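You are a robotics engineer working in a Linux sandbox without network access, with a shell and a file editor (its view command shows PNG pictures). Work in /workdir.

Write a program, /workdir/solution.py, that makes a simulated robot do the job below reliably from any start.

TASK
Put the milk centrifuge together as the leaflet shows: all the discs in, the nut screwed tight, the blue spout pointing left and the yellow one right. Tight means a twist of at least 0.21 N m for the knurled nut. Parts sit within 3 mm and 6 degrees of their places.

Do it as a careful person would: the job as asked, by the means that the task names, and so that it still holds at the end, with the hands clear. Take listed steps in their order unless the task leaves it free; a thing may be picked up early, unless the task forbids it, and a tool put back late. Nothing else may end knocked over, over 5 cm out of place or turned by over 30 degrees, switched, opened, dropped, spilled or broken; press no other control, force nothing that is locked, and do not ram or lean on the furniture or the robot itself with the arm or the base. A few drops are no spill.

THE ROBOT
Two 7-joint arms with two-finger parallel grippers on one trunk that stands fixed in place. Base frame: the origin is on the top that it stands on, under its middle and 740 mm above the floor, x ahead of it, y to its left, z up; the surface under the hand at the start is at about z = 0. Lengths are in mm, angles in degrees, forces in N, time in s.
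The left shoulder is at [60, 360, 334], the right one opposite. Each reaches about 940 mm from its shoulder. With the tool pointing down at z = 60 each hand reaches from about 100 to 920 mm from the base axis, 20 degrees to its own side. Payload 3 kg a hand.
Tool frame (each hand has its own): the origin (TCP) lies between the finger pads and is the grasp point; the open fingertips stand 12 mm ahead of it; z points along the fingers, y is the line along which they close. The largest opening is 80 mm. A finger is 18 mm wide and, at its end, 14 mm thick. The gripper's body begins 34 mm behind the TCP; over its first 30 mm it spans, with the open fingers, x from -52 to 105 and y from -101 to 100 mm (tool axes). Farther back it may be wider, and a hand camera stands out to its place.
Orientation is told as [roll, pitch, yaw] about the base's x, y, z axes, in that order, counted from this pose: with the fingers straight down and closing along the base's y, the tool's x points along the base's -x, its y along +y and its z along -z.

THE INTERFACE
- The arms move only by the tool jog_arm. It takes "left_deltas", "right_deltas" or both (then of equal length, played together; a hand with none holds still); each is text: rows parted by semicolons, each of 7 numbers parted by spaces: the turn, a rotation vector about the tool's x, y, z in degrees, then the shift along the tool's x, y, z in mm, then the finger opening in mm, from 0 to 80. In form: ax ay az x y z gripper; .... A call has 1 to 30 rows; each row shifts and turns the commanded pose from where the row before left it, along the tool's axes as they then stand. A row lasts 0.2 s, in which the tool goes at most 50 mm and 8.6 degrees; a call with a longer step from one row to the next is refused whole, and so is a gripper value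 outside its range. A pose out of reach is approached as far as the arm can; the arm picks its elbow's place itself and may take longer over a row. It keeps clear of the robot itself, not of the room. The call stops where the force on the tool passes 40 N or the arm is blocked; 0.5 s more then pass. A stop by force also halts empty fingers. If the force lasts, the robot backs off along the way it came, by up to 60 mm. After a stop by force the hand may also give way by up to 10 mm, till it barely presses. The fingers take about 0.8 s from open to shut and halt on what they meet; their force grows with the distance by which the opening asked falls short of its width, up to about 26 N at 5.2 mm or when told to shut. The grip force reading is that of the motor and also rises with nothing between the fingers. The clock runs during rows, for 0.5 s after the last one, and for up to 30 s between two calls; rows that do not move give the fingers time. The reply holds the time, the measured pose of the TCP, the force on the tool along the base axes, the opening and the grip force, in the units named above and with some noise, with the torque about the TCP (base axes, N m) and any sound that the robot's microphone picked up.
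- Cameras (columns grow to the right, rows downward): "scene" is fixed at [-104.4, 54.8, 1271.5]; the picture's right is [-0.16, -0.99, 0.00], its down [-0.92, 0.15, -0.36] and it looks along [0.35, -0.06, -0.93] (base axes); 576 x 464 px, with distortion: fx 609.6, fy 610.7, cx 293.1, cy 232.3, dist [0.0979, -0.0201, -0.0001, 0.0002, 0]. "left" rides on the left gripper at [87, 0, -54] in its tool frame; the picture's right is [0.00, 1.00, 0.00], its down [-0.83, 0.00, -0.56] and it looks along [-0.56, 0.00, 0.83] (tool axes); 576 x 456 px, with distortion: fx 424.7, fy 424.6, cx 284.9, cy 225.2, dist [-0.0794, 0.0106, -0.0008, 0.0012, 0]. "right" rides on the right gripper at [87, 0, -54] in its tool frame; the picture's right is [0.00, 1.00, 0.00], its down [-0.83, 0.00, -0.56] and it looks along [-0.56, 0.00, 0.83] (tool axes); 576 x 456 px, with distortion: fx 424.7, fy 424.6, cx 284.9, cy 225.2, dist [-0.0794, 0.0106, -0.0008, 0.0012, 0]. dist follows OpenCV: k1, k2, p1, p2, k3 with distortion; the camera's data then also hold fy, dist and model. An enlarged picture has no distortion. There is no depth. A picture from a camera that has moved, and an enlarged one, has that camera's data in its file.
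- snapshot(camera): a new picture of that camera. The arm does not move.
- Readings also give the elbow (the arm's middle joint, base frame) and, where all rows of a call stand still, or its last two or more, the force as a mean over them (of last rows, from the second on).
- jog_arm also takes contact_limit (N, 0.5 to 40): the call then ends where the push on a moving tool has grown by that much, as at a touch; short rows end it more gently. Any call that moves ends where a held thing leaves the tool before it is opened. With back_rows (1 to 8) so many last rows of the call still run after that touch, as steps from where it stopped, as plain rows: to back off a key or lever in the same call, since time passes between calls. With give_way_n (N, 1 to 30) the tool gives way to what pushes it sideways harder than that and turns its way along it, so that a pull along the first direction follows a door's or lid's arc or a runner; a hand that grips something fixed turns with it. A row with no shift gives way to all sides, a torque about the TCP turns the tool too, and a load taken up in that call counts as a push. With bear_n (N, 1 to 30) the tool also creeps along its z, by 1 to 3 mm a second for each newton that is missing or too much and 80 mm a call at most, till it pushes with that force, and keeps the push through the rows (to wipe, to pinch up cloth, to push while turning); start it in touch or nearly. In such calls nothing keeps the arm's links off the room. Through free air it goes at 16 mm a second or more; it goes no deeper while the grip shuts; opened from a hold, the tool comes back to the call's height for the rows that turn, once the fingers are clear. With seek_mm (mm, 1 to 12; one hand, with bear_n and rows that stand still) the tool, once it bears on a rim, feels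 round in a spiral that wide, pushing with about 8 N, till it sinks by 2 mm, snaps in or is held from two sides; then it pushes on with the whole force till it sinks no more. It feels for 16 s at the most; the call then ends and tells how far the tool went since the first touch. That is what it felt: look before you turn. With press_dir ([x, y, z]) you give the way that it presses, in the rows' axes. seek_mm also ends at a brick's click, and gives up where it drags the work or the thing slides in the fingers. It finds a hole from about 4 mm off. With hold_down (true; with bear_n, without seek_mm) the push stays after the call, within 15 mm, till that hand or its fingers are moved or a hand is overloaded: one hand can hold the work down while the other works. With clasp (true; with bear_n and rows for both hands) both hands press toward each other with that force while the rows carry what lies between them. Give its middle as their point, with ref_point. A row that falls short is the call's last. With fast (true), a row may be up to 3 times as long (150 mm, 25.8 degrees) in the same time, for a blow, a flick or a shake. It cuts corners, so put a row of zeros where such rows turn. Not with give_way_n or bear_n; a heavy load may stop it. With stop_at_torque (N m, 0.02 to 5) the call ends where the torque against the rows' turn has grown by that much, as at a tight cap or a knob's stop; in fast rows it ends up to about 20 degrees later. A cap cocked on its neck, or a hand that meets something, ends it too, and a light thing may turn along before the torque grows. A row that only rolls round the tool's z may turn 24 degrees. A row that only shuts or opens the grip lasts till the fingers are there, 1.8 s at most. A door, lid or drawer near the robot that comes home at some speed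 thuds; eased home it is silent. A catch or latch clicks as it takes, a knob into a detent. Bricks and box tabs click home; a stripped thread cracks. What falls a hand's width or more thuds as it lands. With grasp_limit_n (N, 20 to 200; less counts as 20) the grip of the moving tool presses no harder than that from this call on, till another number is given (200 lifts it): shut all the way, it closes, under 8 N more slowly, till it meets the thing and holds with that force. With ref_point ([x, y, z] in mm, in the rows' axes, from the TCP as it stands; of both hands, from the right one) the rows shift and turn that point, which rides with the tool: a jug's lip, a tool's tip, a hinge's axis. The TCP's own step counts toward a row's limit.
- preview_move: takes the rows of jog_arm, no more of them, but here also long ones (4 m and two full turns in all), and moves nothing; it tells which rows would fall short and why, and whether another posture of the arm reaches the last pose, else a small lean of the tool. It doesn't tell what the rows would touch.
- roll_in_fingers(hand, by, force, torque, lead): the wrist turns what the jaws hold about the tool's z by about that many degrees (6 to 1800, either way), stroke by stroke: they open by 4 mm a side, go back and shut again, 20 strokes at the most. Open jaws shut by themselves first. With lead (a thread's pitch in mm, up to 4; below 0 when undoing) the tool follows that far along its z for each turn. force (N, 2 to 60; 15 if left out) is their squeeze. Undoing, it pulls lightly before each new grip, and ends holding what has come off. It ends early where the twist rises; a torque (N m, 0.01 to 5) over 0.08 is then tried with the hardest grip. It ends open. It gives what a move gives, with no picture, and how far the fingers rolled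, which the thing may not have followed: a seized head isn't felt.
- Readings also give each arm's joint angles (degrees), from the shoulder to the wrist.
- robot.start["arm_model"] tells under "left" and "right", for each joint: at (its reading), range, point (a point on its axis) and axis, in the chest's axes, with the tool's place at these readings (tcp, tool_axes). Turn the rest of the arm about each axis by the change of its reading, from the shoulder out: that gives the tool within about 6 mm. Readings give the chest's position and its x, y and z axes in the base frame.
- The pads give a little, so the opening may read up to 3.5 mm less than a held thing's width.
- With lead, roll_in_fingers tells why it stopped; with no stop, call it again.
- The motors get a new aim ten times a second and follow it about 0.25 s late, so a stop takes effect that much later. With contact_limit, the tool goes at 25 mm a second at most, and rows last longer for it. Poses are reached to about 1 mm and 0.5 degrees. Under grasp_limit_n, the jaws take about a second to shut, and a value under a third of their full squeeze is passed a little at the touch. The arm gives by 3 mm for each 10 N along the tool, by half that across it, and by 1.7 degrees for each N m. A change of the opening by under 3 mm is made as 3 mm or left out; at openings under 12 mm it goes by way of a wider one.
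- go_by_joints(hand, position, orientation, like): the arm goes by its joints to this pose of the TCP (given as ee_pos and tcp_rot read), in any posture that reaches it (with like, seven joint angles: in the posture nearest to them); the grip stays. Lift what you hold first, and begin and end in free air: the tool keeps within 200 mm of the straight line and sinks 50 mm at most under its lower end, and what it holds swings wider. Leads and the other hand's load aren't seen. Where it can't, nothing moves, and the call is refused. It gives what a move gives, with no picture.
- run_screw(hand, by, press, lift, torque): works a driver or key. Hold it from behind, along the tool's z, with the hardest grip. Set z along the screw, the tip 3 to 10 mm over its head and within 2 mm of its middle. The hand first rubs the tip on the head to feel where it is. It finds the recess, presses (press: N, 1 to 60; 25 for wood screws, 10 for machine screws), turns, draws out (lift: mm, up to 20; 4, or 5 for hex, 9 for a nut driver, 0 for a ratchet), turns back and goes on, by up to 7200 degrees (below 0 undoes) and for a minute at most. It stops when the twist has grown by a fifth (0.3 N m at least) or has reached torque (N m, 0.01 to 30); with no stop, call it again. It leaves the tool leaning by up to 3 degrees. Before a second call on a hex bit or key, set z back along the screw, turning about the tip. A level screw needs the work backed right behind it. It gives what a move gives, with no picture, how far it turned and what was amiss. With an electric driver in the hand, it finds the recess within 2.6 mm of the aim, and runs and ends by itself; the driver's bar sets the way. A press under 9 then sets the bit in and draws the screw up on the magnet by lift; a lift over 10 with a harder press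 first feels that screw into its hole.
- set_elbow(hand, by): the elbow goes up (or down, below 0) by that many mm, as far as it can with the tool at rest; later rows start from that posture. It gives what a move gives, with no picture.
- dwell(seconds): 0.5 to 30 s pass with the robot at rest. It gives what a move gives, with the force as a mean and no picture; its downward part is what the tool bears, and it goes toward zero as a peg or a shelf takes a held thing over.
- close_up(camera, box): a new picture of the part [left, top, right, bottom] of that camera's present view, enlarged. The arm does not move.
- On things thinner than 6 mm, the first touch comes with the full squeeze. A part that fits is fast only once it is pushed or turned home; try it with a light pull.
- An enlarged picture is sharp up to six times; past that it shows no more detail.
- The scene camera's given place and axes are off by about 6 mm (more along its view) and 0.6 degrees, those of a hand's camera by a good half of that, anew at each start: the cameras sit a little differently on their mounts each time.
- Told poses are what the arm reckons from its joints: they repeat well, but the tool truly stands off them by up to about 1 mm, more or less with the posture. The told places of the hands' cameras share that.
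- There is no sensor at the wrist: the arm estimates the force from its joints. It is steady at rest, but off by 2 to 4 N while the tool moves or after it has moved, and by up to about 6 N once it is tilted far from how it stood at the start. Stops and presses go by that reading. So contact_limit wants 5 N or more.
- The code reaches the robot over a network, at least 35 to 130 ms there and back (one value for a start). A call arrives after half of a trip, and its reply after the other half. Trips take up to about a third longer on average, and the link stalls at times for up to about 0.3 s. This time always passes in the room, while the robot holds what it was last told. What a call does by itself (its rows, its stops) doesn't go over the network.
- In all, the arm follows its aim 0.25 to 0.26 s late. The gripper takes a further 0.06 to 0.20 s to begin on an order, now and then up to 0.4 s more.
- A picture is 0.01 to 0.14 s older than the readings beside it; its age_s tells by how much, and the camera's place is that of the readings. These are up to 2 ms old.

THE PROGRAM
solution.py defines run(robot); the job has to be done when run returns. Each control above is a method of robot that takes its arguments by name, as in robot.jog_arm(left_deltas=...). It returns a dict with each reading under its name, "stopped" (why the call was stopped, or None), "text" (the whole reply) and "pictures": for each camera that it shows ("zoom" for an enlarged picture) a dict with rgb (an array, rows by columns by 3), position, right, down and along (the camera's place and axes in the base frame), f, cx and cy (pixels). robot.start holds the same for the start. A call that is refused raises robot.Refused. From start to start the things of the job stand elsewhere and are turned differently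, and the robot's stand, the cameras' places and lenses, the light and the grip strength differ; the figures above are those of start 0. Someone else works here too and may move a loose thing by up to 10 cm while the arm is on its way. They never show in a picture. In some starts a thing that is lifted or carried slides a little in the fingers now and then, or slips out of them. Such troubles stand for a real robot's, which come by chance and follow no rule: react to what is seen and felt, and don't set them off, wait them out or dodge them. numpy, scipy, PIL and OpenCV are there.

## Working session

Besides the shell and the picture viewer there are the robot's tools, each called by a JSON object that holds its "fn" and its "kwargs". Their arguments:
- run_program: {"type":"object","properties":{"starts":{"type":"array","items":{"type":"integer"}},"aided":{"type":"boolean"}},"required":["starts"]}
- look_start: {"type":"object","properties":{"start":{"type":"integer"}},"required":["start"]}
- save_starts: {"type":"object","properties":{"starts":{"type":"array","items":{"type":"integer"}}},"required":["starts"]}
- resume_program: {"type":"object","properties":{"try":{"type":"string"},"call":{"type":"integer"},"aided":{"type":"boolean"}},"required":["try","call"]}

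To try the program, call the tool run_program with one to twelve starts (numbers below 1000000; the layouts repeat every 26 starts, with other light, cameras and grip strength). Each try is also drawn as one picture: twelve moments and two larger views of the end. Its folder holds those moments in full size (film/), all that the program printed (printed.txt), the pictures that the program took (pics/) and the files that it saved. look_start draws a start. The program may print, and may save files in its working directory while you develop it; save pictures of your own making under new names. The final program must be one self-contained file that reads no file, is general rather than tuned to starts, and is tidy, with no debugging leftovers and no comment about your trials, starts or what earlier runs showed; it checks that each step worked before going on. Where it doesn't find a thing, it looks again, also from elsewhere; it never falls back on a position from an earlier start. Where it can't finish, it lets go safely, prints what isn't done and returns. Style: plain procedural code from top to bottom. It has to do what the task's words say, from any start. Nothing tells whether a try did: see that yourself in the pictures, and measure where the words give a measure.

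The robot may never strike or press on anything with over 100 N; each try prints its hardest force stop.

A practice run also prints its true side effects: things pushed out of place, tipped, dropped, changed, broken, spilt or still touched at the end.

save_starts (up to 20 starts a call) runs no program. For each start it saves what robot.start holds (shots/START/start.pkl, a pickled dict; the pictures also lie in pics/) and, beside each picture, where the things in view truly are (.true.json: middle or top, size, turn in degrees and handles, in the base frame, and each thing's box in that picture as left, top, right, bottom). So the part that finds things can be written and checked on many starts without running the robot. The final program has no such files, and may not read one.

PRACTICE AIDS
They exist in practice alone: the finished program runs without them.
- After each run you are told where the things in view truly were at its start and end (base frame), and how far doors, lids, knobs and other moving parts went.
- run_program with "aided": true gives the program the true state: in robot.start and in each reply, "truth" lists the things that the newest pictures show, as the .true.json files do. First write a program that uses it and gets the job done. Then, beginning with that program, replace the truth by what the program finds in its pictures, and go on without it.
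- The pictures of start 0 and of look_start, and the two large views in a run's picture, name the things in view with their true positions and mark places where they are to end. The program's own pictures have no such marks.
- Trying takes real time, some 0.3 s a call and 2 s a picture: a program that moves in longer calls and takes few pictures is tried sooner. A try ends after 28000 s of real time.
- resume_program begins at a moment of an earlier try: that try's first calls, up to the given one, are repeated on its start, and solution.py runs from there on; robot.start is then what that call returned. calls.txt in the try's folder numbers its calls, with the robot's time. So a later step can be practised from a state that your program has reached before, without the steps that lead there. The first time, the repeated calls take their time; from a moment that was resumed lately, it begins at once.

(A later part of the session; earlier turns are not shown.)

```bash
cd /workdir; cat src/c_arm.py src/d_vision.py
```

```text
# ---------------------------------------------------------------- the arms

DOWN = np.diag([-1.0, 1.0, -1.0])
MIRROR = {'right': np.eye(3), 'left': np.diag([1.0, -1.0, 1.0])}
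SHOULDER = np.array([60.0, -360.0, 334.0])
UPPER_ARM, FOREARM, WRIST = np.array([[82.5, 0, 316], [-82.5, 0, 384], [-88, 0, 207]])
RESTING = np.array([-15.0, -28, 0, 105, 0, 103, -15])
FINGER_AHEAD, PALM = 12.0, 32.0  # from the tool's origin to the fingertips, and back to the gripper's body
PADS = 7 * Z  # where the pads bear on a part, in the tool's frame

# Balls (link, x, y, z, radius) that cover an arm; link 6 is the tool.
BALLS = np.array(
    [(1, 0, y, 0, 58) for y in (-70, 0, 70)]
    + [(0, 0, y, -70, 56) for y in (-35, 35)]
    + [(2, x, 0, z, 62) for x, z in ((0, 90), (0, 170), (30, 240))]
    + [(3, 0, y, 0, 60) for y in (-55, 55)]
    + [(4, 0, 0, z, 58) for z in (-290, -220)]
    + [(4, 0, y, z, 40) for y in (-80, 80) for z in (-140, -70)]
    + [(4, 0, y, 0, 52) for y in (-75, 0, 75)]
    + [(6, 0, 0, z, 47) for z in (-245, -200, -160, -125)]
    + [(6, 0, y, -120, 26) for y in (-72, 72)]
    + [(6, 0, y, z, 23) for y in (-80, -48, -16, 16, 48, 80) for z in (-55, -85)]
    + [(6, -34, y, z, 18) for y in (-12, 12) for z in (-55, -80)]
    + [(6, 88, y, -56, 19) for y in (-6, 6)] + [(6, 52, 0, -78, 14)], float)
NEAR_BALLS, FAR_BALLS = slice(0, 8), slice(12, None)
# Posts (x, y, radius, top) of which the robot keeps clear: its two feet and its mast.
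ROBOT_POSTS = np.array([(x, y, r, top) for y in (-360, 360)
                        for x, r, top in ((60, 88, 250), (60, 104, 160), (-20, 110, 140))]
                       + [(-45, 0, 60, 1300), (0, 0, 75, 120)], float)


def pointing(yaw, pitch=0.0):
    """The tool's axes with the fingers down; a pitch swings them toward the camera's side."""
    return turn(2, yaw) @ turn(1, pitch) @ DOWN


def links(hand, q):
    """The origins and axes of the seven links for joint angles q (..., 7)."""
    q = np.asarray(q, float)
    R = [turn(2, q[..., 0])]
    for k in range(1, 7):
        R.append(R[-1] @ turn(1 if k % 2 else 2, q[..., k]))
    shoulder = np.broadcast_to(SHOULDER, q.shape[:-1] + (3,))
    elbow = shoulder + R[2] @ UPPER_ARM
    wrist = elbow + R[3] @ FOREARM
    origins = [shoulder, shoulder, shoulder, elbow, wrist, wrist, wrist + R[5] @ WRIST]
    M = MIRROR[hand]
    return np.stack(origins, -2) @ M, M @ np.stack(R, -3) @ M


def tool_at(hand, q):
    origins, axes = links(hand, q)
    return pose(origins[6], axes[6])


def postures(hand, T, last=np.arange(-204.0, 116, 5)):
    """All joint angles that put the tool at T, for the given angles of the last joint."""
    M = MIRROR[hand]
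    R6 = M @ T[:3, :3] @ M @ turn(2, -last)
    reach = M @ T[:3, 3] - R6 @ WRIST - SHOULDER
    a, b = length(UPPER_ARM), length(FOREARM)
    bend = np.arctan2(UPPER_ARM[0], UPPER_ARM[2]) - np.arctan2(FOREARM[0], FOREARM[2])
    found = []
    with np.errstate(invalid='ignore'):
        q4 = np.degrees(np.arccos((length(reach) ** 2 - a * a - b * b) / (2 * a * b)) + bend)
        d4, d6 = turn(1, -q4) @ UPPER_ARM + FOREARM, np.einsum('nji,nj->ni', R6, reach)
        twist = np.arcsin(-d6[:, 1] / d4[:, 0])
    for q5 in (twist, np.copysign(np.pi, twist) - twist):
        q6 = np.arctan2(d4[:, 0] * np.cos(q5), d4[:, 2]) - np.arctan2(d6[:, 0], d6[:, 2])
        q5, q6 = np.degrees(q5), wrap(np.degrees(q6) - 80) + 80
        R3 = R6 @ turn(1, -q6) @ turn(2, -q5) @ turn(1, -q4)
        for s in (1, -1):
            shoulder = [np.arctan2(s * R3[:, 1, 2], s * R3[:, 0, 2]),
                        s * np.arccos(np.clip(R3[:, 2, 2], -1, 1)),
                        np.arctan2(s * R3[:, 2, 1], -s * R3[:, 2, 0])]
            found.append(np.column_stack([*np.degrees(shoulder), q4, q5, q6, last]))
    q = np.vstack(found)
    return q[slack(q) > 0.5]


def slack(q):
    """How far the joints are from their ends."""
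    return np.minimum(q - now.limits[:, 0], now.limits[:, 1] - q).min(-1)


def arm_balls(hand, q, extra=np.zeros((0, 4))):
    """The middles and radii of the balls round an arm and round what rides on its tool."""
    table = np.vstack([BALLS, np.column_stack([np.full(len(extra), 6), extra])])
    origins, axes = links(hand, q)
    link = table[:, 0].astype(int)
    middles = origins[..., link, :] + np.einsum('...kij,kj->...ki', axes[..., link, :, :], table[:, 1:4])
    return middles, table[:, 4]


def finger_balls(opening):
    return np.array([(x, side * (opening / 2 + y), z, r) for side in (-1, 1) for x in (-4.5, 4.5)
                     for y, z, r in ((4, 7, 5), (10, 7, 5), (7, -2, 7), (12, -14, 8), (18, -26, 9))])


def hand_balls(T, opening):
    """The middles and radii of balls round a hand at that pose, with some berth round its body."""
    balls = np.vstack([BALLS[BALLS[:, 0] == 6, 1:] + (0, 0, 0, 6), finger_balls(opening)])
    return apply(T, balls[:, :3]), balls[:, 3]


def post_gaps(middles, radii, posts):
    """The least gap between any ball and any upright post (x, y, radius, top)."""
    middles, posts = middles.astype(np.float32), posts.astype(np.float32)
    side = np.hypot(middles[..., 0, None] - posts[:, 0], middles[..., 1, None] - posts[:, 1]) - posts[:, 2]
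    above = middles[..., 2, None] - posts[:, 3]
    gap = np.hypot(np.maximum(side, 0), np.maximum(above, 0)) + np.minimum(np.maximum(side, above), 0)
    return (gap.min(-1) - radii).min(-1)


def ball_gaps(middles, radii, others, other_radii):
    gap = length(middles[..., :, None, :] - others[..., None, :, :]) - other_radii
    return (gap.min(-1) - radii).min(-1)


def robot_gap(hand, middles, radii, other):
    """The least gap between an arm and the rest of the robot, with the other arm's joints given."""
    far, far_radii = middles[..., FAR_BALLS, :], radii[FAR_BALLS]
    extra = np.array([(0, y, -10, 26) for y in (-48, 0, 48)])
    if now.held and now.held.hand != hand:
        extra = np.vstack([extra, load_balls(now.held.name, now.held.grip)])
    others = arm_balls(OTHER[hand], other, extra)
    return np.minimum.reduce([
        ball_gaps(far, far_radii, middles[..., NEAR_BALLS, :], radii[NEAR_BALLS]) - 14,
        ball_gaps(middles[..., 5:, :], radii[5:], *others) - 14,
        post_gaps(middles[..., 6:, :], radii[6:], ROBOT_POSTS)])


def room_gap(middles, radii, posts):
    """The least gap between balls and the walls, the leaflet and the given posts."""
    gap = post_gaps(middles, radii, posts)
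    for planes in now.solids:
        outside = (middles @ planes[:, :3].T - planes[:, 3]).max(-1)
        gap = np.minimum(gap, (outside - radii).min(-1))
    return gap


def gaps(hand, q, extra, posts, other=None):
    """For each posture: its gaps to the robot, to the room and to the table top."""
    middles, radii = arm_balls(hand, q, extra)
    moving, moving_radii = middles[..., 6:, :], radii[6:]
    other = joints(OTHER[hand]) if other is None else other
    return np.stack([robot_gap(hand, middles, radii, other), room_gap(moving, moving_radii, posts),
                     (moving[..., 2] - moving_radii).min(-1)], -1)


def way(hand, goal, extra, posts):
    """Postures that lead from the present one to the goal in straight joint moves, or None.

    The way keeps a wide berth, and stays above all loose things, except near its two ends.
    """
    ends = np.array([joints(hand), goal])
    end_gaps, end_tools = gaps(hand, ends, extra, posts), links(hand, ends)[0][:, 6]
    note(*['   end gaps', end_gaps.ravel()] * int(end_gaps[:, 1].min() < 0))

    def clear(a, b):
        q = np.linspace(a, b, int(np.abs(b - a).max() / 2.5) + 2)
        tools = links(hand, q)[0][:, 6]
        ramps = end_gaps - (1, 3, 3) + length(tools[:, None] - end_tools)[..., None] * (0.03, 0.1, 0.25)
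        need = np.minimum(ramps.min(1), (8, 30, 105))
        return all(np.all(gaps(hand, q[k::3], extra, posts) >= need[k::3]) for k in range(min(3, len(q))))

    def shortened(route):
        short = [route[0]]
        while len(route) > 1:
            far = next(k for k in range(len(route) - 1, 0, -1) if k == 1 or clear(route[0], route[k]))
            short.append(route[far])
            route = route[far:]
        return short[1:]

    def above(q, height):
        options = postures(hand, raised(tool_at(hand, q), height), q[6] + np.arange(-12.0, 13, 3))
        return options[length(options - q).argmin()] if len(options) else q

    if clear(*ends):
        return [goal]
    for height in (60, 130, 220, 320):
        top = end_tools[:, 2].min() + height
        route = [ends[0], *(above(q, max(top - p[2], 20)) for q, p in zip(ends, end_tools)), goal]
        if all(clear(a, b) for a, b in zip(route, route[1:])):
            return shortened(route)

    # Two trees of postures grow from the ends until they see each other.
    trees, parents = [[ends[0]], [goal]], [[None], [None]]
    low = np.maximum(ends.min(0) - (40, 40, 40, 60, 60, 50, 30), now.limits[:, 0] + 4)
    high = np.minimum(ends.max(0) + (40, 40, 40, 15, 60, 50, 30), now.limits[:, 1] - 4)
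    for step in range(1500):
        side = step % 2
        aim = now.dice.uniform(low, high)
        near = length(np.array(trees[side]) - aim).argmin()
        start = trees[side][near]
        new = start + (aim - start) * min(1, now.dice.uniform(15, 70) / length(aim - start))
        if not clear(start, new):
            continue
        trees[side].append(new)
        parents[side].append(near)
        match = length(np.array(trees[1 - side]) - new).argmin()
        if clear(new, trees[1 - side][match]):
            halves = [[], []]
            for s, k in ((side, len(trees[side]) - 1), (1 - side, match)):
                while k is not None:
                    halves[s].append(trees[s][k])
                    k = parents[s][k]
            return shortened(halves[0][::-1] + halves[1])
    return None


def pieces(hand, a, b):
    """Splits a joint move until the tool's path is nearly straight in each piece."""
    path = links(hand, np.linspace(a, b, 15))[0][:, 6]
    line = np.linspace(path[0], path[-1], 15)
    if length(path - line).max() < 130 and path[:, 2].min() > line[:, 2].min() - 30:
        return [b]
    return pieces(hand, a, (a + b) / 2) + pieces(hand, (a + b) / 2, b)



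# ---------------------------------------------------------------- seeing

def nudge(x):
    """The small motion of six numbers: a shift and a turn."""
    return pose(x[:3], spin(x[3:6]))


def told_pose(picture):
    axes = np.column_stack([picture['right'], picture['down'], picture['along']])
    return pose(picture['position'], Rotation.from_matrix(axes).as_matrix())


def view_of(camera, picture):
    """A picture without distortion, with its edges and with the pixels that fingers leave free."""
    lens = np.array([[picture['f'], 0, picture['cx']], [0, picture.get('fy', picture['f']), picture['cy']],
                     [0, 0, 1]], float)
    rgb = np.asarray(picture['rgb'], np.float32)
    maps = cv2.initUndistortRectifyMap(lens, np.array(picture.get('dist', np.zeros(5)), float), None, lens,
                                       rgb.shape[1::-1], cv2.CV_32FC1)
    rgb = np.maximum(cv2.remap(rgb, *maps, cv2.INTER_CUBIC, borderMode=cv2.BORDER_REPLICATE), 0)
    soft = cv2.GaussianBlur(12 * np.sqrt(rgb + 8), (0, 0), 0.8)
    dx, dy = cv2.Sobel(soft, cv2.CV_32F, 1, 0, scale=1 / 8), cv2.Sobel(soft, cv2.CV_32F, 0, 1, scale=1 / 8)
    slopes = np.dstack([(dx * dx).sum(2), (dx * dy).sum(2), (dy * dy).sum(2)])
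    grain = np.sqrt(np.percentile(slopes[..., 0] + slopes[..., 2], 35))
    free = np.pad(np.ones(np.array(rgb.shape[:2]) - 6, np.uint8), 3)
    # The camera's place is taken from the tool's reading, by which the hand is also moved.
    T = pose(tool(camera)[:3, 3], (told_pose(picture) @ np.linalg.inv(now.mounts[camera]))[:3, :3])
    view = Record(camera=camera, rgb=rgb, lens=lens, tool=T, told=T @ now.mounts[camera], slopes=slopes,
                  faint=1.5 + 1.5 * grain, free=free)
    to_camera, half = np.linalg.inv(eye_of(view)) @ T, now.reading[camera + '_width'] / 2
    for side in (-1, 1):
        finger = [(x, side * (half + y), z) for x in (-11.5, 11.5)
                  for y, z in ((-1.5, 14), (16, 14), (17, -4), (27, -20), (-1.5, -20))]
        hull = cv2.convexHull(np.round(pixels(view, apply(to_camera, finger))).astype(np.int32))
        cv2.fillConvexPoly(free, hull, 0)
    return view


def eye_of(view):
    """The pose of the camera that took a view."""
    return view.told @ now.corrections[view.camera]


def pixels(view, points):
    """Where points that are given in the camera's frame show in its picture."""
    image = points @ view.lens.T
    return image[..., :2] / np.maximum(image[..., 2:], 1)


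def sample(image, places):
    places = np.clip(places, -9, 9999).astype(np.float32)
    return cv2.remap(image, places.reshape(len(places), -1, 2), None, cv2.INTER_LINEAR).reshape(
        places.shape[:-1] + image.shape[2:])


def edge_strength(view, slopes, nx, ny):
    """How surely (0 to 1) there is an edge that runs across the direction (nx, ny)."""
    across = slopes[..., 0] * nx * nx + 2 * slopes[..., 1] * nx * ny + slopes[..., 2] * ny * ny
    strength = np.sqrt(np.maximum(4 * across - 3 * (slopes[..., 0] + slopes[..., 2]), 0))
    return strength ** 2 / (strength + view.faint) / (strength + view.faint / 2)


def edges_near(view, places, normals, offsets):
    """The strongest edges along each normal: their offsets in pixels and their strengths."""
    track = places[:, None] + offsets[:, None] * normals[:, None]
    sure = edge_strength(view, sample(view.slopes, track), normals[:, :1], normals[:, 1:])
    rise = cv2.GaussianBlur((sure / (1.001 - sure)).astype(np.float32), (5, 1), 1)
    before, here, after = rise[:, :-2], rise[:, 1:-1], rise[:, 2:]
    peak = (here > before) & (here >= after) & (sample(view.free, track[:, 1:-1]) > 0)
    where = offsets[1:-1] + 0.25 * (after - before) / np.maximum(2 * here - before - after, 1e-6)
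    weight = np.where(peak, here / (1 + here), 0)
    best = np.argsort(-weight, 1)[:, :8]
    return np.take_along_axis(np.where(peak, where, 0), best, 1), np.take_along_axis(weight, best, 1)


def seen_edges(view, part, T, covers):
    """The edge points of a part (posed in the camera's frame) that show, with their normals."""
    eye = np.linalg.inv(T)[:3, 3]
    points, directions = outline(part, eye)
    for cover, C in covers:
        to_cover = np.linalg.inv(C) @ eye_of(view)
        seen = ~hidden(cover, apply(to_cover @ T, points), to_cover[:3, 3])
        points, directions = points[seen], directions[seen]
    if len(points) == 0:
        return points, points[:, :2]
    places = pixels(view, apply(T, points))
    along = unit(pixels(view, apply(T, points + 0.1 * directions)) - places)
    seen = sample(view.free, places) > 0
    return points[seen], along[seen, ::-1] * (1, -1)


def match(views, part, placing, spread, covers=()):
    """Lays a part's edges over those of the views.

    placing(x, view) is the part's pose in the view's camera frame for the unknowns x, which lie
    about as far from zero as spread says. Covers (part, pose) may hide it. Gives x and the share
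    of the edges that the pictures bear out.
    """
    spread = np.array(spread, float)
    x, support = np.zeros(len(spread)), 0.0
    for share, blurs in ((1, (2.5, 1.5)), (0.25, (1.5, 1.0, 0.7)), (0.03, (0.7, 0.6))):
        sights = []
        for view in views:
            points, normals = seen_edges(view, part, placing(x, view), covers)
            if len(points) > 10:
                places = [pixels(view, apply(placing(x + step, view), points))
                          for step in np.vstack([0 * x, np.diag(spread) / 50])]
                slope = ((np.array(places[1:]) - places[0]) * normals).sum(-1).T * 50
                sights.append((view, places[0], normals, slope))
        if not sights:
            return x, 0.0
        slope = np.vstack([sight[3] for sight in sights], dtype=np.float32)
        reach = int(min(2 * share * np.median(length(slope)), 60)) + 5
        offsets = np.arange(-reach, reach + 0.1, 0.5, dtype=np.float32)
        where, weight = map(np.vstack, zip(*(edges_near(*sight[:3], offsets) for sight in sights)))
        rows = np.arange(len(slope))
        tries = share * now.dice.normal(size=(1500 if share > 0.1 else 20, len(x)))
        tries[0] = 0
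        for blur in blurs:
            pull, target = np.zeros((2, len(rows), len(offsets)), np.float32)
            for place, strength in zip(where.T[..., None], weight.T[..., None]):
                near = strength * np.exp(-0.5 * ((offsets - place) / blur) ** 2)
                pull, target = np.maximum(near, pull), np.where(near > pull, place, target)
            pull[:, [0, -1]] = 0
            for _ in range(4):
                bins = np.clip(np.float32(2 * tries) @ slope.T + 2 * reach + 0.5, 0, len(offsets) - 1).astype(np.int16)
                supports = pull[rows, bins].mean(1)
                order = np.argsort(0.004 * length(tries + x / spread) ** 2 - supports)[:40]
                best, support, bins = tries[order[0]], supports[order[0]], bins[order]
                weighted = (150 / len(rows) * pull[rows, bins])[..., None] * slope
                tries = np.linalg.solve(
                    np.swapaxes(weighted, 1, 2) @ slope + np.eye(len(x)),
                    ((weighted * target[rows, bins][..., None]).sum(1) - x / spread)[..., None])[..., 0]
        x = x + best * spread
    return x, support


def locate(views, name, guess, spread, covers=(), axes=np.eye(3), pivot=np.zeros(3)):
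    """A part's pose near the guess, and how well the views bear it out.

    The spread holds three shifts and three turns, along the axes and about the pivot, a point in
    the part's own frame.
    """
    free = np.flatnonzero(spread)
    frame = pose(apply(guess, pivot), axes)

    def moved(x):
        return frame @ nudge(x @ np.eye(6)[free]) @ np.linalg.inv(frame) @ guess

    x, support = match(views, PARTS[name], lambda x, view: np.linalg.inv(eye_of(view)) @ moved(x),
                       np.array(spread)[free], covers)
    return moved(x), support
```

```bash
cd /workdir; cat src/e_survey.py
```

```text
# ---------------------------------------------------------------- finding things on the table

# Colours relative to the table top, as logarithms: red to green, blue to green, brightness.
COLOURS = [('grey', 0, 0, -0.2), ('grey', 0.03, -0.05, 0.5), ('black', 0.02, 0.02, -0.85),
           ('red', 0.6, -0.22, -0.1), ('red', 1.1, -0.15, -0.3), ('gold', 0.26, -0.72, -0.2),
           ('wood', 0.25, -0.36, 0), ('blue', -0.33, 0.31, -0.1), ('green', -0.28, -0.24, -0.25)]
CELL, CHART_CORNER, CHART_SIZE = 2.0, np.array([40.0, -860.0]), (390, 860)


def table_colour(views):
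    return np.median(np.vstack([view.rgb[::8, ::8].reshape(-1, 3) for view in views]), 0)


def colour_mask(view, colour):
    """255 where a view has that colour; what is narrow and darker than its surroundings counts as dark."""
    if not hasattr(view, 'colours'):
        c = np.log((cv2.blur(view.rgb, (2, 2)) + 4) / (now.table[view.camera] + 4))
        c = np.dstack([c[..., 0] - c[..., 1], c[..., 2] - c[..., 1], c.mean(2)])
        distances = [length((c - np.float32(known[1:])) * np.float32((1, 1, 0.35))) for known in COLOURS]
        view.colours = np.argmin(distances, 0).astype(np.uint8)
        around = cv2.morphologyEx(c[..., 2], cv2.MORPH_CLOSE, np.ones((35, 35)))
        view.dark = (c[..., 2] < np.minimum(around - 0.16, 0)) & (length(c[..., :2]) < 0.3)
    if colour == 'dark':
        return view.dark * np.uint8(255)
    return np.array([255 * (known[0] == colour) for known in COLOURS], np.uint8)[view.colours]


def edge_mask(view, direction):
    """How surely (0 to 255) an edge of about that direction in the picture lies at or next to each pixel."""
    if not hasattr(view, 'edges'):
        view.edges = [cv2.dilate(np.uint8(255 * edge_strength(view, view.slopes, -dy, dx)), np.ones((3, 3)))
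                      for dx, dy, _ in heading(np.arange(0, 180, 15))]
    return view.edges[round(np.degrees(np.arctan2(direction[1], direction[0])) / 15) % 12]


def chart(views, points, mask):
    """For each place on the table: the mean of mask(view, index) at the points, set out from there."""
    total = np.zeros(CHART_SIZE[::-1] + (2,), np.float32)
    for view in views:
        eye = eye_of(view)
        rays = np.array([(u, v, 1) for u in (0, view.free.shape[1]) for v in (0, view.free.shape[0])])
        rays = rays @ np.linalg.inv(view.lens).T @ eye[:3, :3].T
        cells = (eye[:2, 3] + rays[:, :2] * eye[2, 3] / np.maximum(-rays[:, 2:], 0.2) - CHART_CORNER) / CELL
        low, high = np.clip([cells.min(0), cells.max(0)], 0, CHART_SIZE).astype(int)
        free = 255 * view.free
        for index, point in enumerate(points if np.all(high > low) else ()):
            origin = point + [*(CHART_CORNER + CELL * low), 0] - eye[:3, 3]
            warp = view.lens @ eye[:3, :3].T @ np.column_stack([CELL * X, CELL * Y, origin])
            total[low[1]:high[1], low[0]:high[0]] += cv2.warpPerspective(
                cv2.merge([mask(view, index) & free, free]), warp, tuple(map(int, high - low)),
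                flags=cv2.WARP_INVERSE_MAP | cv2.INTER_LINEAR)
    return total[..., 0] / np.maximum(total[..., 1], 0.8 * 255 * len(points) + 1)


def colour_chart(views, colour, points):
    masks = {id(view): colour_mask(view, colour) for view in views}
    return chart(views, points, lambda view, _: masks[id(view)])


def colour_share(views, colour, T, points):
    """How many of these points of a thing with that pose show in that colour, from 0 to 1."""
    right = seen = 0
    for view in views:
        places = pixels(view, apply(np.linalg.inv(eye_of(view)) @ T, points))
        right += (sample(colour_mask(view, colour), places) / 255 * sample(view.free, places)).sum()
        seen += sample(view.free, places).sum()
    return right / max(seen, 1)


def rests(name):
    """The poses in which a part rests on the table or on its peg, but for its place and its turn."""
    return [np.eye(4)] + [LYING] * (name == 'tap') + [pose(ON_PEG * Z)] * ('disc' in name)


def landings(name):
    """Further poses, in which it may lie on or against something after a fall."""
    if name == 'tap':
        return [pose(height * Z, turn(0, slope)) @ LYING for height, slope in ((0, 18), (23, -18), (22, 0))]
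    return [pose(height * Z) for height in (12, 30)] + [
        pose((8 + PARTS[name].radius * tilt / 60) * Z, spin(tilt * heading(angle)))
        for tilt in (15, 30) for angle in range(0, 360, 45)]


def laid(name, R):
    """The pose in which a part with those axes touches the table, with its middle over the origin."""
    part = PARTS[name]
    return pose([*(-part.height / 2 * R[:2, 2]), -(part.skin @ R[2]).min()], R)


def tumbles(name):
    """Further poses, on its side or upside down."""
    return [laid(name, turn(2, yaw) @ turn(0, tilt))
            for tilt in TUMBLES.get(name, ()) for yaw in (range(0, 360, 15) if tilt < 180 else [0])]


def at_rest(name, T):
    return any(abs(T[2, 3] - rest[2, 3]) < 3 and length(T[2, :3] - rest[2, :3]) < 0.06 for rest in rests(name))


def proposals(views, name, poses):
    """Places for these poses at which the views show something like that part, best first."""
    part, found = PARTS[name], []
    if name == 'tap':
        poses = [pose(0 * Z, turn(2, yaw)) @ T for T in poses for yaw in range(0, 360 if tilt_of(T) else 180, 12)]
    for T in poses:
        points, directions = outline(part, apply(np.linalg.inv(T), (0.1, 0, 450)))
        chosen = np.abs(directions @ T[2, :3]) < 0.55
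        if 'spout' in name:
            chosen &= length(points[:, :2]) < part.radius + 0.1
        chosen = now.dice.permutation(np.flatnonzero(chosen))[:45]
        points, directions = apply(T, points[chosen]), directions[chosen] @ T[:3, :3].T
        score = chart(views, points, lambda view, index: edge_mask(view, directions[index] @ view.told[:3, :3]))
        score *= np.minimum(colour_chart(views, part.colour, apply(T, part.patch)) + 0.3, 1)
        tops = np.argwhere((score == cv2.dilate(score, np.ones((9, 9)))) & (score > 0.15))
        found += [(score[j, i], pose([*(CHART_CORNER + CELL * np.array([i, j])), 0]) @ T) for j, i in tops]
    return [T for _, T in sorted(found, key=lambda item: -item[0])]


def showing(views, name, T):
    """The views that show a good share of the part."""
    part = PARTS[name]
    rim = np.vstack([part.radius * heading(np.arange(0, 360, 30)) + z * Z for z in (0, part.height)])
    return [view for view in views
            if sample(view.free, pixels(view, apply(np.linalg.inv(eye_of(view)) @ T, rim))).mean() > 0.6]


def spout_yaw(views, name, T):
    """The way that a spout points, roughly, from its colour."""
    tube = PARTS[name].bars[0]
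    top = apply(tube.pose, [(x, y, tube.half[2]) for x in (-10, 0, 10, 20) for y in (-8, 0, 8)])
    yaws = np.arange(0, 360, 3)
    shares = [colour_share(views, PARTS[name].colour, T @ pose(0 * Z, turn(2, yaw)), top) for yaw in yaws]
    return yaws[np.argmax(sum(np.roll(shares, k) for k in range(-2, 3)))]


def examine(views, name, guess):
    """A thing of that name near the guess, with a score for how well the views bear it out."""
    views = showing(views, name, guess)
    part = PARTS[name]
    if 'spout' in name and views:
        guess = guess @ pose(0 * Z, turn(2, spout_yaw(views, name, guess)))
    spread = [2, 2, 0, 0, 0, 5 if part.bars or lying(guess) else 0]
    if not at_rest(name, guess):
        spread[:5] = 3, 3, 6, 7, 7
    elif 'disc' in name and guess[2, 3] < ON_PEG - 5:
        spread[2:5] = 2.5, 7, 7
    T, support = locate(views, name, guess, spread, pivot=part.height / 2 * Z)
    if name == 'tap' and lying(T):
        support *= 1.3  # on its side, it merges with its shadow
    share = max((colour_share([view], part.colour, T, part.patch) for view in views), default=0)
    doubts = sum(other.name == name and apart(other.pose, T) < 15 for other in now.mistaken)
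    unusual = 0 if at_rest(name, guess) else 0.04 if lying(guess) and name != 'tap' else 0.08
    score = (support * min(share + 0.3, 1) - unusual) * 0.75 ** doubts
    return Record(name=name, pose=T, support=support, score=score)


def middle_of(thing):
    return apply(thing.pose, PARTS[thing.name].height / 2 * Z)[:2]


def overlaps(thing, others):
    return any(length(middle_of(other) - middle_of(thing))
               < 0.8 * max(PARTS[thing.name].radius, PARTS[other.name].radius, 25) for other in others)


def find(views, names, stances, near=None):
    """As many of the named things as the views show besides the known ones, anywhere or near a place."""
    options = []
    for name, stance in product(dict.fromkeys(names), stances):
        tried = []
        for T in proposals(views, name, stance(name)):
            guess = Record(name=name, pose=T)
            fresh = all(apart(T, other) > 8 or abs(T[2, 3] - other[2, 3]) > 5 for other in tried)
            if fresh and (near is None or length(middle_of(guess) - near) < 50) and could_be(guess):
                tried.append(T)
                options.append(examine(views, name, T))
            if len(tried) == 2 * names.count(name) + 4:
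                break
    found = []
    for thing in sorted(options, key=lambda thing: -thing.score):
        wanted = names.count(thing.name) > sum(other.name == thing.name for other in found)
        if wanted and thing.score > 0.22 and not overlaps(thing, found) and could_be(thing):
            found.append(thing)
    return found


def in_the_open(T):
    """Whether a place lies on the free part of the table."""
    behind, along, _ = apply(np.linalg.inv(now.leaflet), T[:3, 3])
    ahead, aside, _ = T[:3, 3] - now.machine[:3, 3]
    return (behind < 0 or abs(along) > 210) and ahead < 500 and abs(aside) < 640 and apart(T, now.machine) > 65


def could_be(thing):
    """Whether there is room for a thing where it seems to be."""
    if not in_the_open(thing.pose) or thing.pose[2, 3] < -5 or overlaps(thing, now.loose):
        return False
    fixed = np.vstack([now.fixtures, ROBOT_POSTS - (0, 0, 12, 0)])
    if thing.name == 'tap':
        return room_gap(apply(thing.pose, np.arange(4, 80, 10)[:, None] * Z), 4, fixed) > 0
    return not lying(thing.pose) or room_gap(apply(thing.pose, PARTS[thing.name].skin), -8, fixed) > 0
```

```bash
cd /workdir; cat src/f_motion.py src/g_task.py
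```

```text
# ---------------------------------------------------------------- moving

class Setback(Exception):
    """A step did not go as it should."""


def call(control, **arguments):
    reply = getattr(now.robot, control)(**arguments)
    now.reading.update(reply)
    note_reply(control, arguments, reply)
    return reply


def joints(hand):
    return np.array(now.reading[hand + '_joint angles'], float)


def tool(hand):
    R = Rotation.from_euler('xyz', now.reading[hand + '_tcp_rot'], degrees=True).as_matrix()
    return pose(now.reading[hand + '_ee_pos'] + now.offsets[hand], R @ DOWN)


def width(hand):
    return now.reading[hand + '_width']


def look(hand):
    return view_of(hand, call('snapshot', camera=hand)['pictures'][hand])


def rows_to(hand, goal, step):
    """Rows that lead the tool straight to the goal."""
    start = tool(hand)
    shift, swing = goal[:3, 3] - start[:3, 3], spin_of(start[:3, :3].T @ goal[:3, :3])
    count = int(max(length(shift) / step, length(swing) / min(step, 7))) + 1
    return [[*swing / count, *shift / count @ start[:3, :3] @ spin(swing * k / count), now.opening[hand]]
            for k in range(count)]


def as_deltas(hand, rows):
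    return {hand + '_deltas': ';'.join(' '.join('%.3f' % v for v in row) for row in rows)}


def play(hand, rows, **options):
    """Runs the rows; gives why they were stopped, or None."""
    for first in range(0, len(rows), 30):
        stopped = call('jog_arm', **as_deltas(hand, rows[first:first + 30]), **options)['stopped']
        if stopped:
            return stopped
    return None


def still(hand, count):
    return [[0, 0, 0, 0, 0, 0, now.opening[hand]]] * count


def jog(hand, goal, step=30, **options):
    return play(hand, rows_to(hand, goal, step), **options)


def reaches(hand, goal):
    """Whether the tool can go straight there."""
    return 'short' not in now.robot.preview_move(**as_deltas(hand, rows_to(hand, goal, 30)))['text']


def settle(hand, goal, within=0.6):
    """Brings the tool to the goal as exactly as the arm can."""
    for attempt in range(7):
        stopped = jog(hand, goal, 20)
        allowed = within if attempt < 3 else 0.4 * attempt
        if apart(tool(hand), goal) < allowed and abs(tool(hand) - goal)[2, 3] < 1.5:
            return
        if stopped:
            break
    raise Setback('the %s hand does not get where it should' % hand)


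def lower(hand, goal, gently):
    """Lowers the tool to the goal or until it touches, for the last few mm gently."""
    for _ in range(3):
        height = tool(hand)[2, 3]
        stopped = height > goal[2, 3] + gently + 1 and jog(hand, raised(goal, gently), 3, contact_limit=9)
        stopped = stopped or jog(hand, goal, 1, contact_limit=6)
        note('   lower', (stopped or '')[:60], tool(hand)[2, 3] - goal[2, 3])
        if not stopped or tool(hand)[2, 3] < goal[2, 3] + gently + 1 or tool(hand)[2, 3] > height - 1:
            return


def set_fingers(hand, opening):
    now.opening[hand] = opening
    play(hand, still(hand, 3))


def posts_of(thing):
    """Upright posts (x, y, radius, top) that cover a thing."""
    part = PARTS[thing.name]
    corners = np.vstack([part.profile, (part.profile + np.roll(part.profile, 1, 0)) / 2])
    posts = [(0, 0, r, z) for r, z in corners if lying(thing.pose)
             or not np.any((corners[:, 0] >= r) & (corners[:, 1] >= z) & (corners.sum(1) > r + z))]
    posts += [(piece.pose[0, 3] + k * piece.half[0], 0, 1.3 * piece.half[1] + piece.coat,
               piece.corners[:, 2].max() + piece.coat) for piece in part.bars for k in (-0.8, -0.4, 0, 0.4, 0.8)]
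    posts = np.array(posts, float)
    tops = apply(thing.pose, posts[:, [0, 1, 3]])
    return np.column_stack([tops[:, :2], posts[:, 2], tops[:, 2] + posts[:, 2] * length(thing.pose[:2, 2])])


def obstacles(without=()):
    things = [thing for thing in now.loose + now.stack if not any(thing is other for other in without)]
    return np.vstack([now.fixtures] + [posts_of(thing) for thing in things])


def load_balls(name, grip):
    """Balls in the tool's frame round a part that is held with that pose."""
    part = PARTS[name]
    rims = [max(part.radius - 8, 0) * heading(np.arange(0, 360, 36)) + z * Z for z in (10, part.height - 6)]
    points = apply(grip, np.vstack(rims + [piece.corners for piece in part.bars]))
    return np.column_stack([points, np.full(len(points), 12)])


def riding(hand):
    """Balls round the fingers and what they hold."""
    if now.held and now.held.hand == hand:
        return np.vstack([finger_balls(width(hand)), load_balls(now.held.name, now.held.grip)])
    return finger_balls(width(hand))


def best_posture(hand, poses, posts, berth=0):
    """The easiest posture for the first pose from which the arm goes on to the others.

    Gives its ease and the joint angles; the other arm is taken to be at rest.
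    """
    q = postures(hand, poses[0])
    ease = -0.06 * np.abs(q[:, [0, 2, 4]]).sum(1) - 0.01 * np.abs(q - joints(hand)).sum(1)
    worst, here = np.full(len(q), 99.0), q
    for T in poses:
        options = postures(hand, T)
        if len(options) == 0 or len(q) == 0:
            return -np.inf, None
        steps = length(here[:, None] - options)
        here = options[steps.argmin(1)]
        gap = gaps(hand, here, np.zeros((0, 4)), posts, RESTING)
        room = np.maximum(3 * (gap[:, 1] - berth) + 3, 2 + (gap[:, 1] - berth) / 3)
        worst = np.minimum.reduce([worst, slack(here), gap[:, 0] - 2.5, room, 3 * gap[:, 2], 70 - steps.min(1)])
    ease = np.where(worst > 1, ease + 20 * np.log(np.clip(worst, 1, 20)), -np.inf)
    return ease.max(), q[ease.argmax()]


def swing(hand, q, splits=2):
    """One move by the joints; where the robot finds no way it is tried in halves."""
    T = tool_at(hand, q)
    angles = Rotation.from_matrix(T[:3, :3] @ DOWN).as_euler('xyz', degrees=True)
    try:
        reply = call('go_by_joints', hand=hand, position=T[:3, 3].tolist(), orientation=angles.tolist(),
                     like=q.tolist())
    except now.robot.Refused:
        note('refused', hand, joints(hand), q)
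        if splits == 0:
            note(now.robot.preview_move(**as_deltas(hand, rows_to(hand, T, 30)))['text'])
            return np.abs(joints(hand) - q).max() < 25 and reaches(hand, T) and not jog(hand, T, 20)
        return swing(hand, (joints(hand) + q) / 2, splits - 1) and swing(hand, q, splits - 1)
    if reply['stopped']:
        raise Setback('the %s arm was stopped on its way: %s' % (hand, reply['stopped']))
    return True


def travel(hand, q, alone=True):
    """Takes the arm to that posture, clear of everything; if alone, with the other one out of the way."""
    if alone:
        rest(OTHER[hand])
    for _ in range(3):
        route = way(hand, q, riding(hand), obstacles())
        if route and all(swing(hand, piece) for goal in route for piece in pieces(hand, joints(hand), goal)):
            return
    raise Setback('the %s arm finds no way' % hand)


def rest(hand):
    if np.abs(joints(hand) - RESTING).max() > 12:
        travel(hand, RESTING, False)


# ---------------------------------------------------------------- getting to know the place

def look_down(hand, place, distance, slant=0):
    """A view of a place on the table from above, or None if the hand cannot get there."""
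    options, aimed = [], apply(now.mounts[hand], distance * Z)
    for yaw in range(-180, 180, 30):
        R = pointing(yaw, 34 - slant)
        ease, q = best_posture(hand, [pose([*place, 0] - R @ aimed, R)], obstacles(), 25)
        options.append((ease - 0.15 * abs(yaw), q))
    for ease, q in sorted(options, key=lambda option: -option[0])[:2]:
        if ease > -20:
            with suppress(Setback):
                travel(hand, q)
                return look(hand)
    return None


def find_machine():
    for hand, y in (('left', 0), ('right', -100), ('left', 200), ('right', -300)):
        view = look_down(hand, (320, y), 520)
        if view is not None:
            now.table[hand] = table_colour([view])
            for T in proposals([view], 'machine', rests('machine'))[:3]:
                T, support = locate([view], 'machine', T, (3, 3, 4, 0, 0, 0))
                if support > 0.2 and colour_share([view], 'green', T, PARTS['machine'].patch) > 0.5:
                    return raised(T, -T[2, 3])
    raise Setback('the machine is not to be seen')


def look_round(hand, lift):
    """Views of the machine with the hand turned about over it."""
    facing = np.degrees(np.arctan2(*(now.machine[:3, 3] - MIRROR[hand] @ SHOULDER)[1::-1]))
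    views = []
    for choices in ([(330, 0, 20), (300, 0, 25), (300, 30, 20), (300, -30, 20)],
                    [(235, yaw, 0) for yaw in (-105, -90, -70, -50)],
                    [(235, 0, 0)],
                    [(235, yaw, 0) for yaw in (105, 90, 70, 50)]):
        for height, yaw, pitch in choices:
            T = pose(now.machine[:3, 3] + (height + lift) * Z, pointing(facing + yaw, pitch))
            ease, q = best_posture(hand, [T], obstacles())
            if ease > 5:
                travel(hand, q)
                views.append(look(hand))
                break
    return views


def calibrate(hand):
    """Finds how the hand's camera sits, and makes both arms agree on the machine's place."""
    views = look_round(hand, 0)
    sightings = [locate([view], 'machine', now.machine, (6, 6, 4, 0, 0, 0))[0][:3, 3] for view in views]
    middle = np.mean(sightings, 0) * (1, 1, 0)
    x, support = match(views, PARTS['machine'],
                       lambda x, view: np.linalg.inv(view.told @ nudge(x)) @ pose(middle + [x[6], x[7], 0]),
                       (3, 3, 3, 0.3, 0.3, 0.3, 2, 2))
    note('calibrated', hand, len(views), x, support, middle[:2] + x[6:])
    if len(views) < 3 or support < 0.25:
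        raise Setback('the %s camera could not be calibrated' % hand)
    now.corrections[hand] = nudge(x)
    if hand == HANDS[0]:
        now.machine[:2, 3] = middle[:2] + x[6:]
    now.offsets[hand][:2] += now.machine[:2, 3] - middle[:2] - x[6:]
    return views


def machine_yaw(views):
    """The way that the machine is turned, from the bolts in its foot."""
    yaws = np.arange(-30, 30.1, 0.5)
    bright = np.zeros(len(yaws))
    for view in views:
        bolts = now.machine[:3, 3] + 62 * heading(yaws[:, None] + (45, 135, 225, 315)) + 12 * Z
        places = pixels(view, apply(np.linalg.inv(eye_of(view)), bolts))
        red = cv2.GaussianBlur(view.rgb[..., 0] * view.free, (0, 0), 2)
        bright += sample(red, places).sum(1)
    return yaws[bright.argmax()]


def find_leaflet(views):
    """The leaflet stands somewhere along the back of the table."""
    guesses = [pose(now.machine[:3, 3] + (297, aside, 0)) for aside in range(-225, 226, 25)]
    T, support = max((locate(views, 'leaflet', guess, (12, 10, 0, 0, 0, 2)) for guess in guesses),
                     key=lambda fit: fit[1])
    note('machine yaw', yaw_of(now.machine), 'leaflet', T[:2, 3], yaw_of(T), support)
    if support < 0.15:
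        raise Setback('the leaflet is not to be seen')
    return T


def box(T, low, high):
    """The six planes (normal, distance) round a box."""
    normals = np.vstack([T[:3, :3].T, -T[:3, :3].T])
    return np.column_stack([normals, np.concatenate([high, -np.array(low)]) + normals @ T[:3, 3]])


def wooden_things(views):
    """The solids and posts of the peg board and of the block."""
    wood = (colour_chart(views, 'wood', np.array([10 * Z])) > 0.5).astype(np.uint8)
    wood = cv2.morphologyEx(wood, cv2.MORPH_OPEN, np.ones((3, 3)))
    solids, posts = [], []
    for contour in cv2.findContours(wood, cv2.RETR_EXTERNAL, cv2.CHAIN_APPROX_NONE)[0]:
        middle, size, yaw = cv2.minAreaRect(contour)
        T, half = pose([*(CHART_CORNER + CELL * np.array(middle)), 0], turn(2, yaw)), CELL * np.array(size) / 2
        if half.min() > 18 and in_the_open(T):
            note('wood', T[:2, 3], 2 * half, yaw)
            solids.append(box(T, [*-half, -50], [*half, 10]))
            counts = np.maximum(np.round(half / 41), 1)
            posts += [(*apply(T, (x, y, 0))[:2], 17, 36) for x in 82 * (np.arange(counts[0]) - counts[0] / 2 + 0.5)
                      for y in 82 * (np.arange(counts[1]) - counts[1] / 2 + 0.5)]
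    return solids, posts


def survey():
    """Calibrates the cameras, and finds the machine, the parts and all that is in the way."""
    walls = [np.array([[-1.0, 0, 0, -835]]), np.array([[0.0, 1, 0, -600]])]
    now.solids = walls + [box(np.eye(4), (560, -600, 0), (860, 600, 290))]
    now.fixtures = np.array([(310, y, 90, 170) for y in (-200, -100, 0, 100)], float)
    for hand in HANDS:
        jog(hand, raised(tool(hand), np.clip(450 - tool(hand)[2, 3], 0, 150)))
    now.machine = find_machine()
    x, y, _ = now.machine[:3, 3]
    walls[1][0, 3] = y - 700
    now.fixtures = np.array([(x, y, 70, 85), (x, y, 10, 160)])
    views, near_views = [], []
    for hand, side in zip(HANDS, (1, -1)):
        near_views += calibrate(hand)
        own = [look_down(hand, (ahead, y + side * aside), 520)
               for ahead, aside in ((290, 150), (560, 150), (560, 430), (290, 430))]
        own = [view for view in own if view is not None]
        now.table[hand] = table_colour(own or near_views[-3:])
        views += own
    now.machine[:3, :3] = turn(2, machine_yaw(near_views))
    now.leaflet = find_leaflet(views)
    face = PARTS['leaflet'].bars[0].pose
    tent = np.vstack([box(now.leaflet, (-3, -213, 0), (200, 213, 272)),
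                      box(now.leaflet @ face, (-200, -300, -300), (200, 300, 3))[2]])
    solids, pegs = wooden_things(views)
    now.solids = walls + [tent] + solids
    body = [(0, 0, 70, 12), (0, 0, 54, 72), (-48, -18, 17, 55), (-48, 0, 17, 55), (-48, 18, 17, 55)]
    cord = [(60 + 15 * k, 0, 9, top) for k, top in enumerate((32, 30, 24, 14, 10, 10, 10))]
    now.fixtures = np.array([(*apply(now.machine, (a, b, 0))[:2], r, top) for a, b, r, top in body + cord] + pegs)
    now.stack = [Record(name='machine', pose=now.machine)]
    now.loose = find(views, ORDER, [rests])
    note('found', [(thing.name, *thing.pose[:3, 3].round().tolist(), round(float(thing.score), 2)) for thing in now.loose])
```

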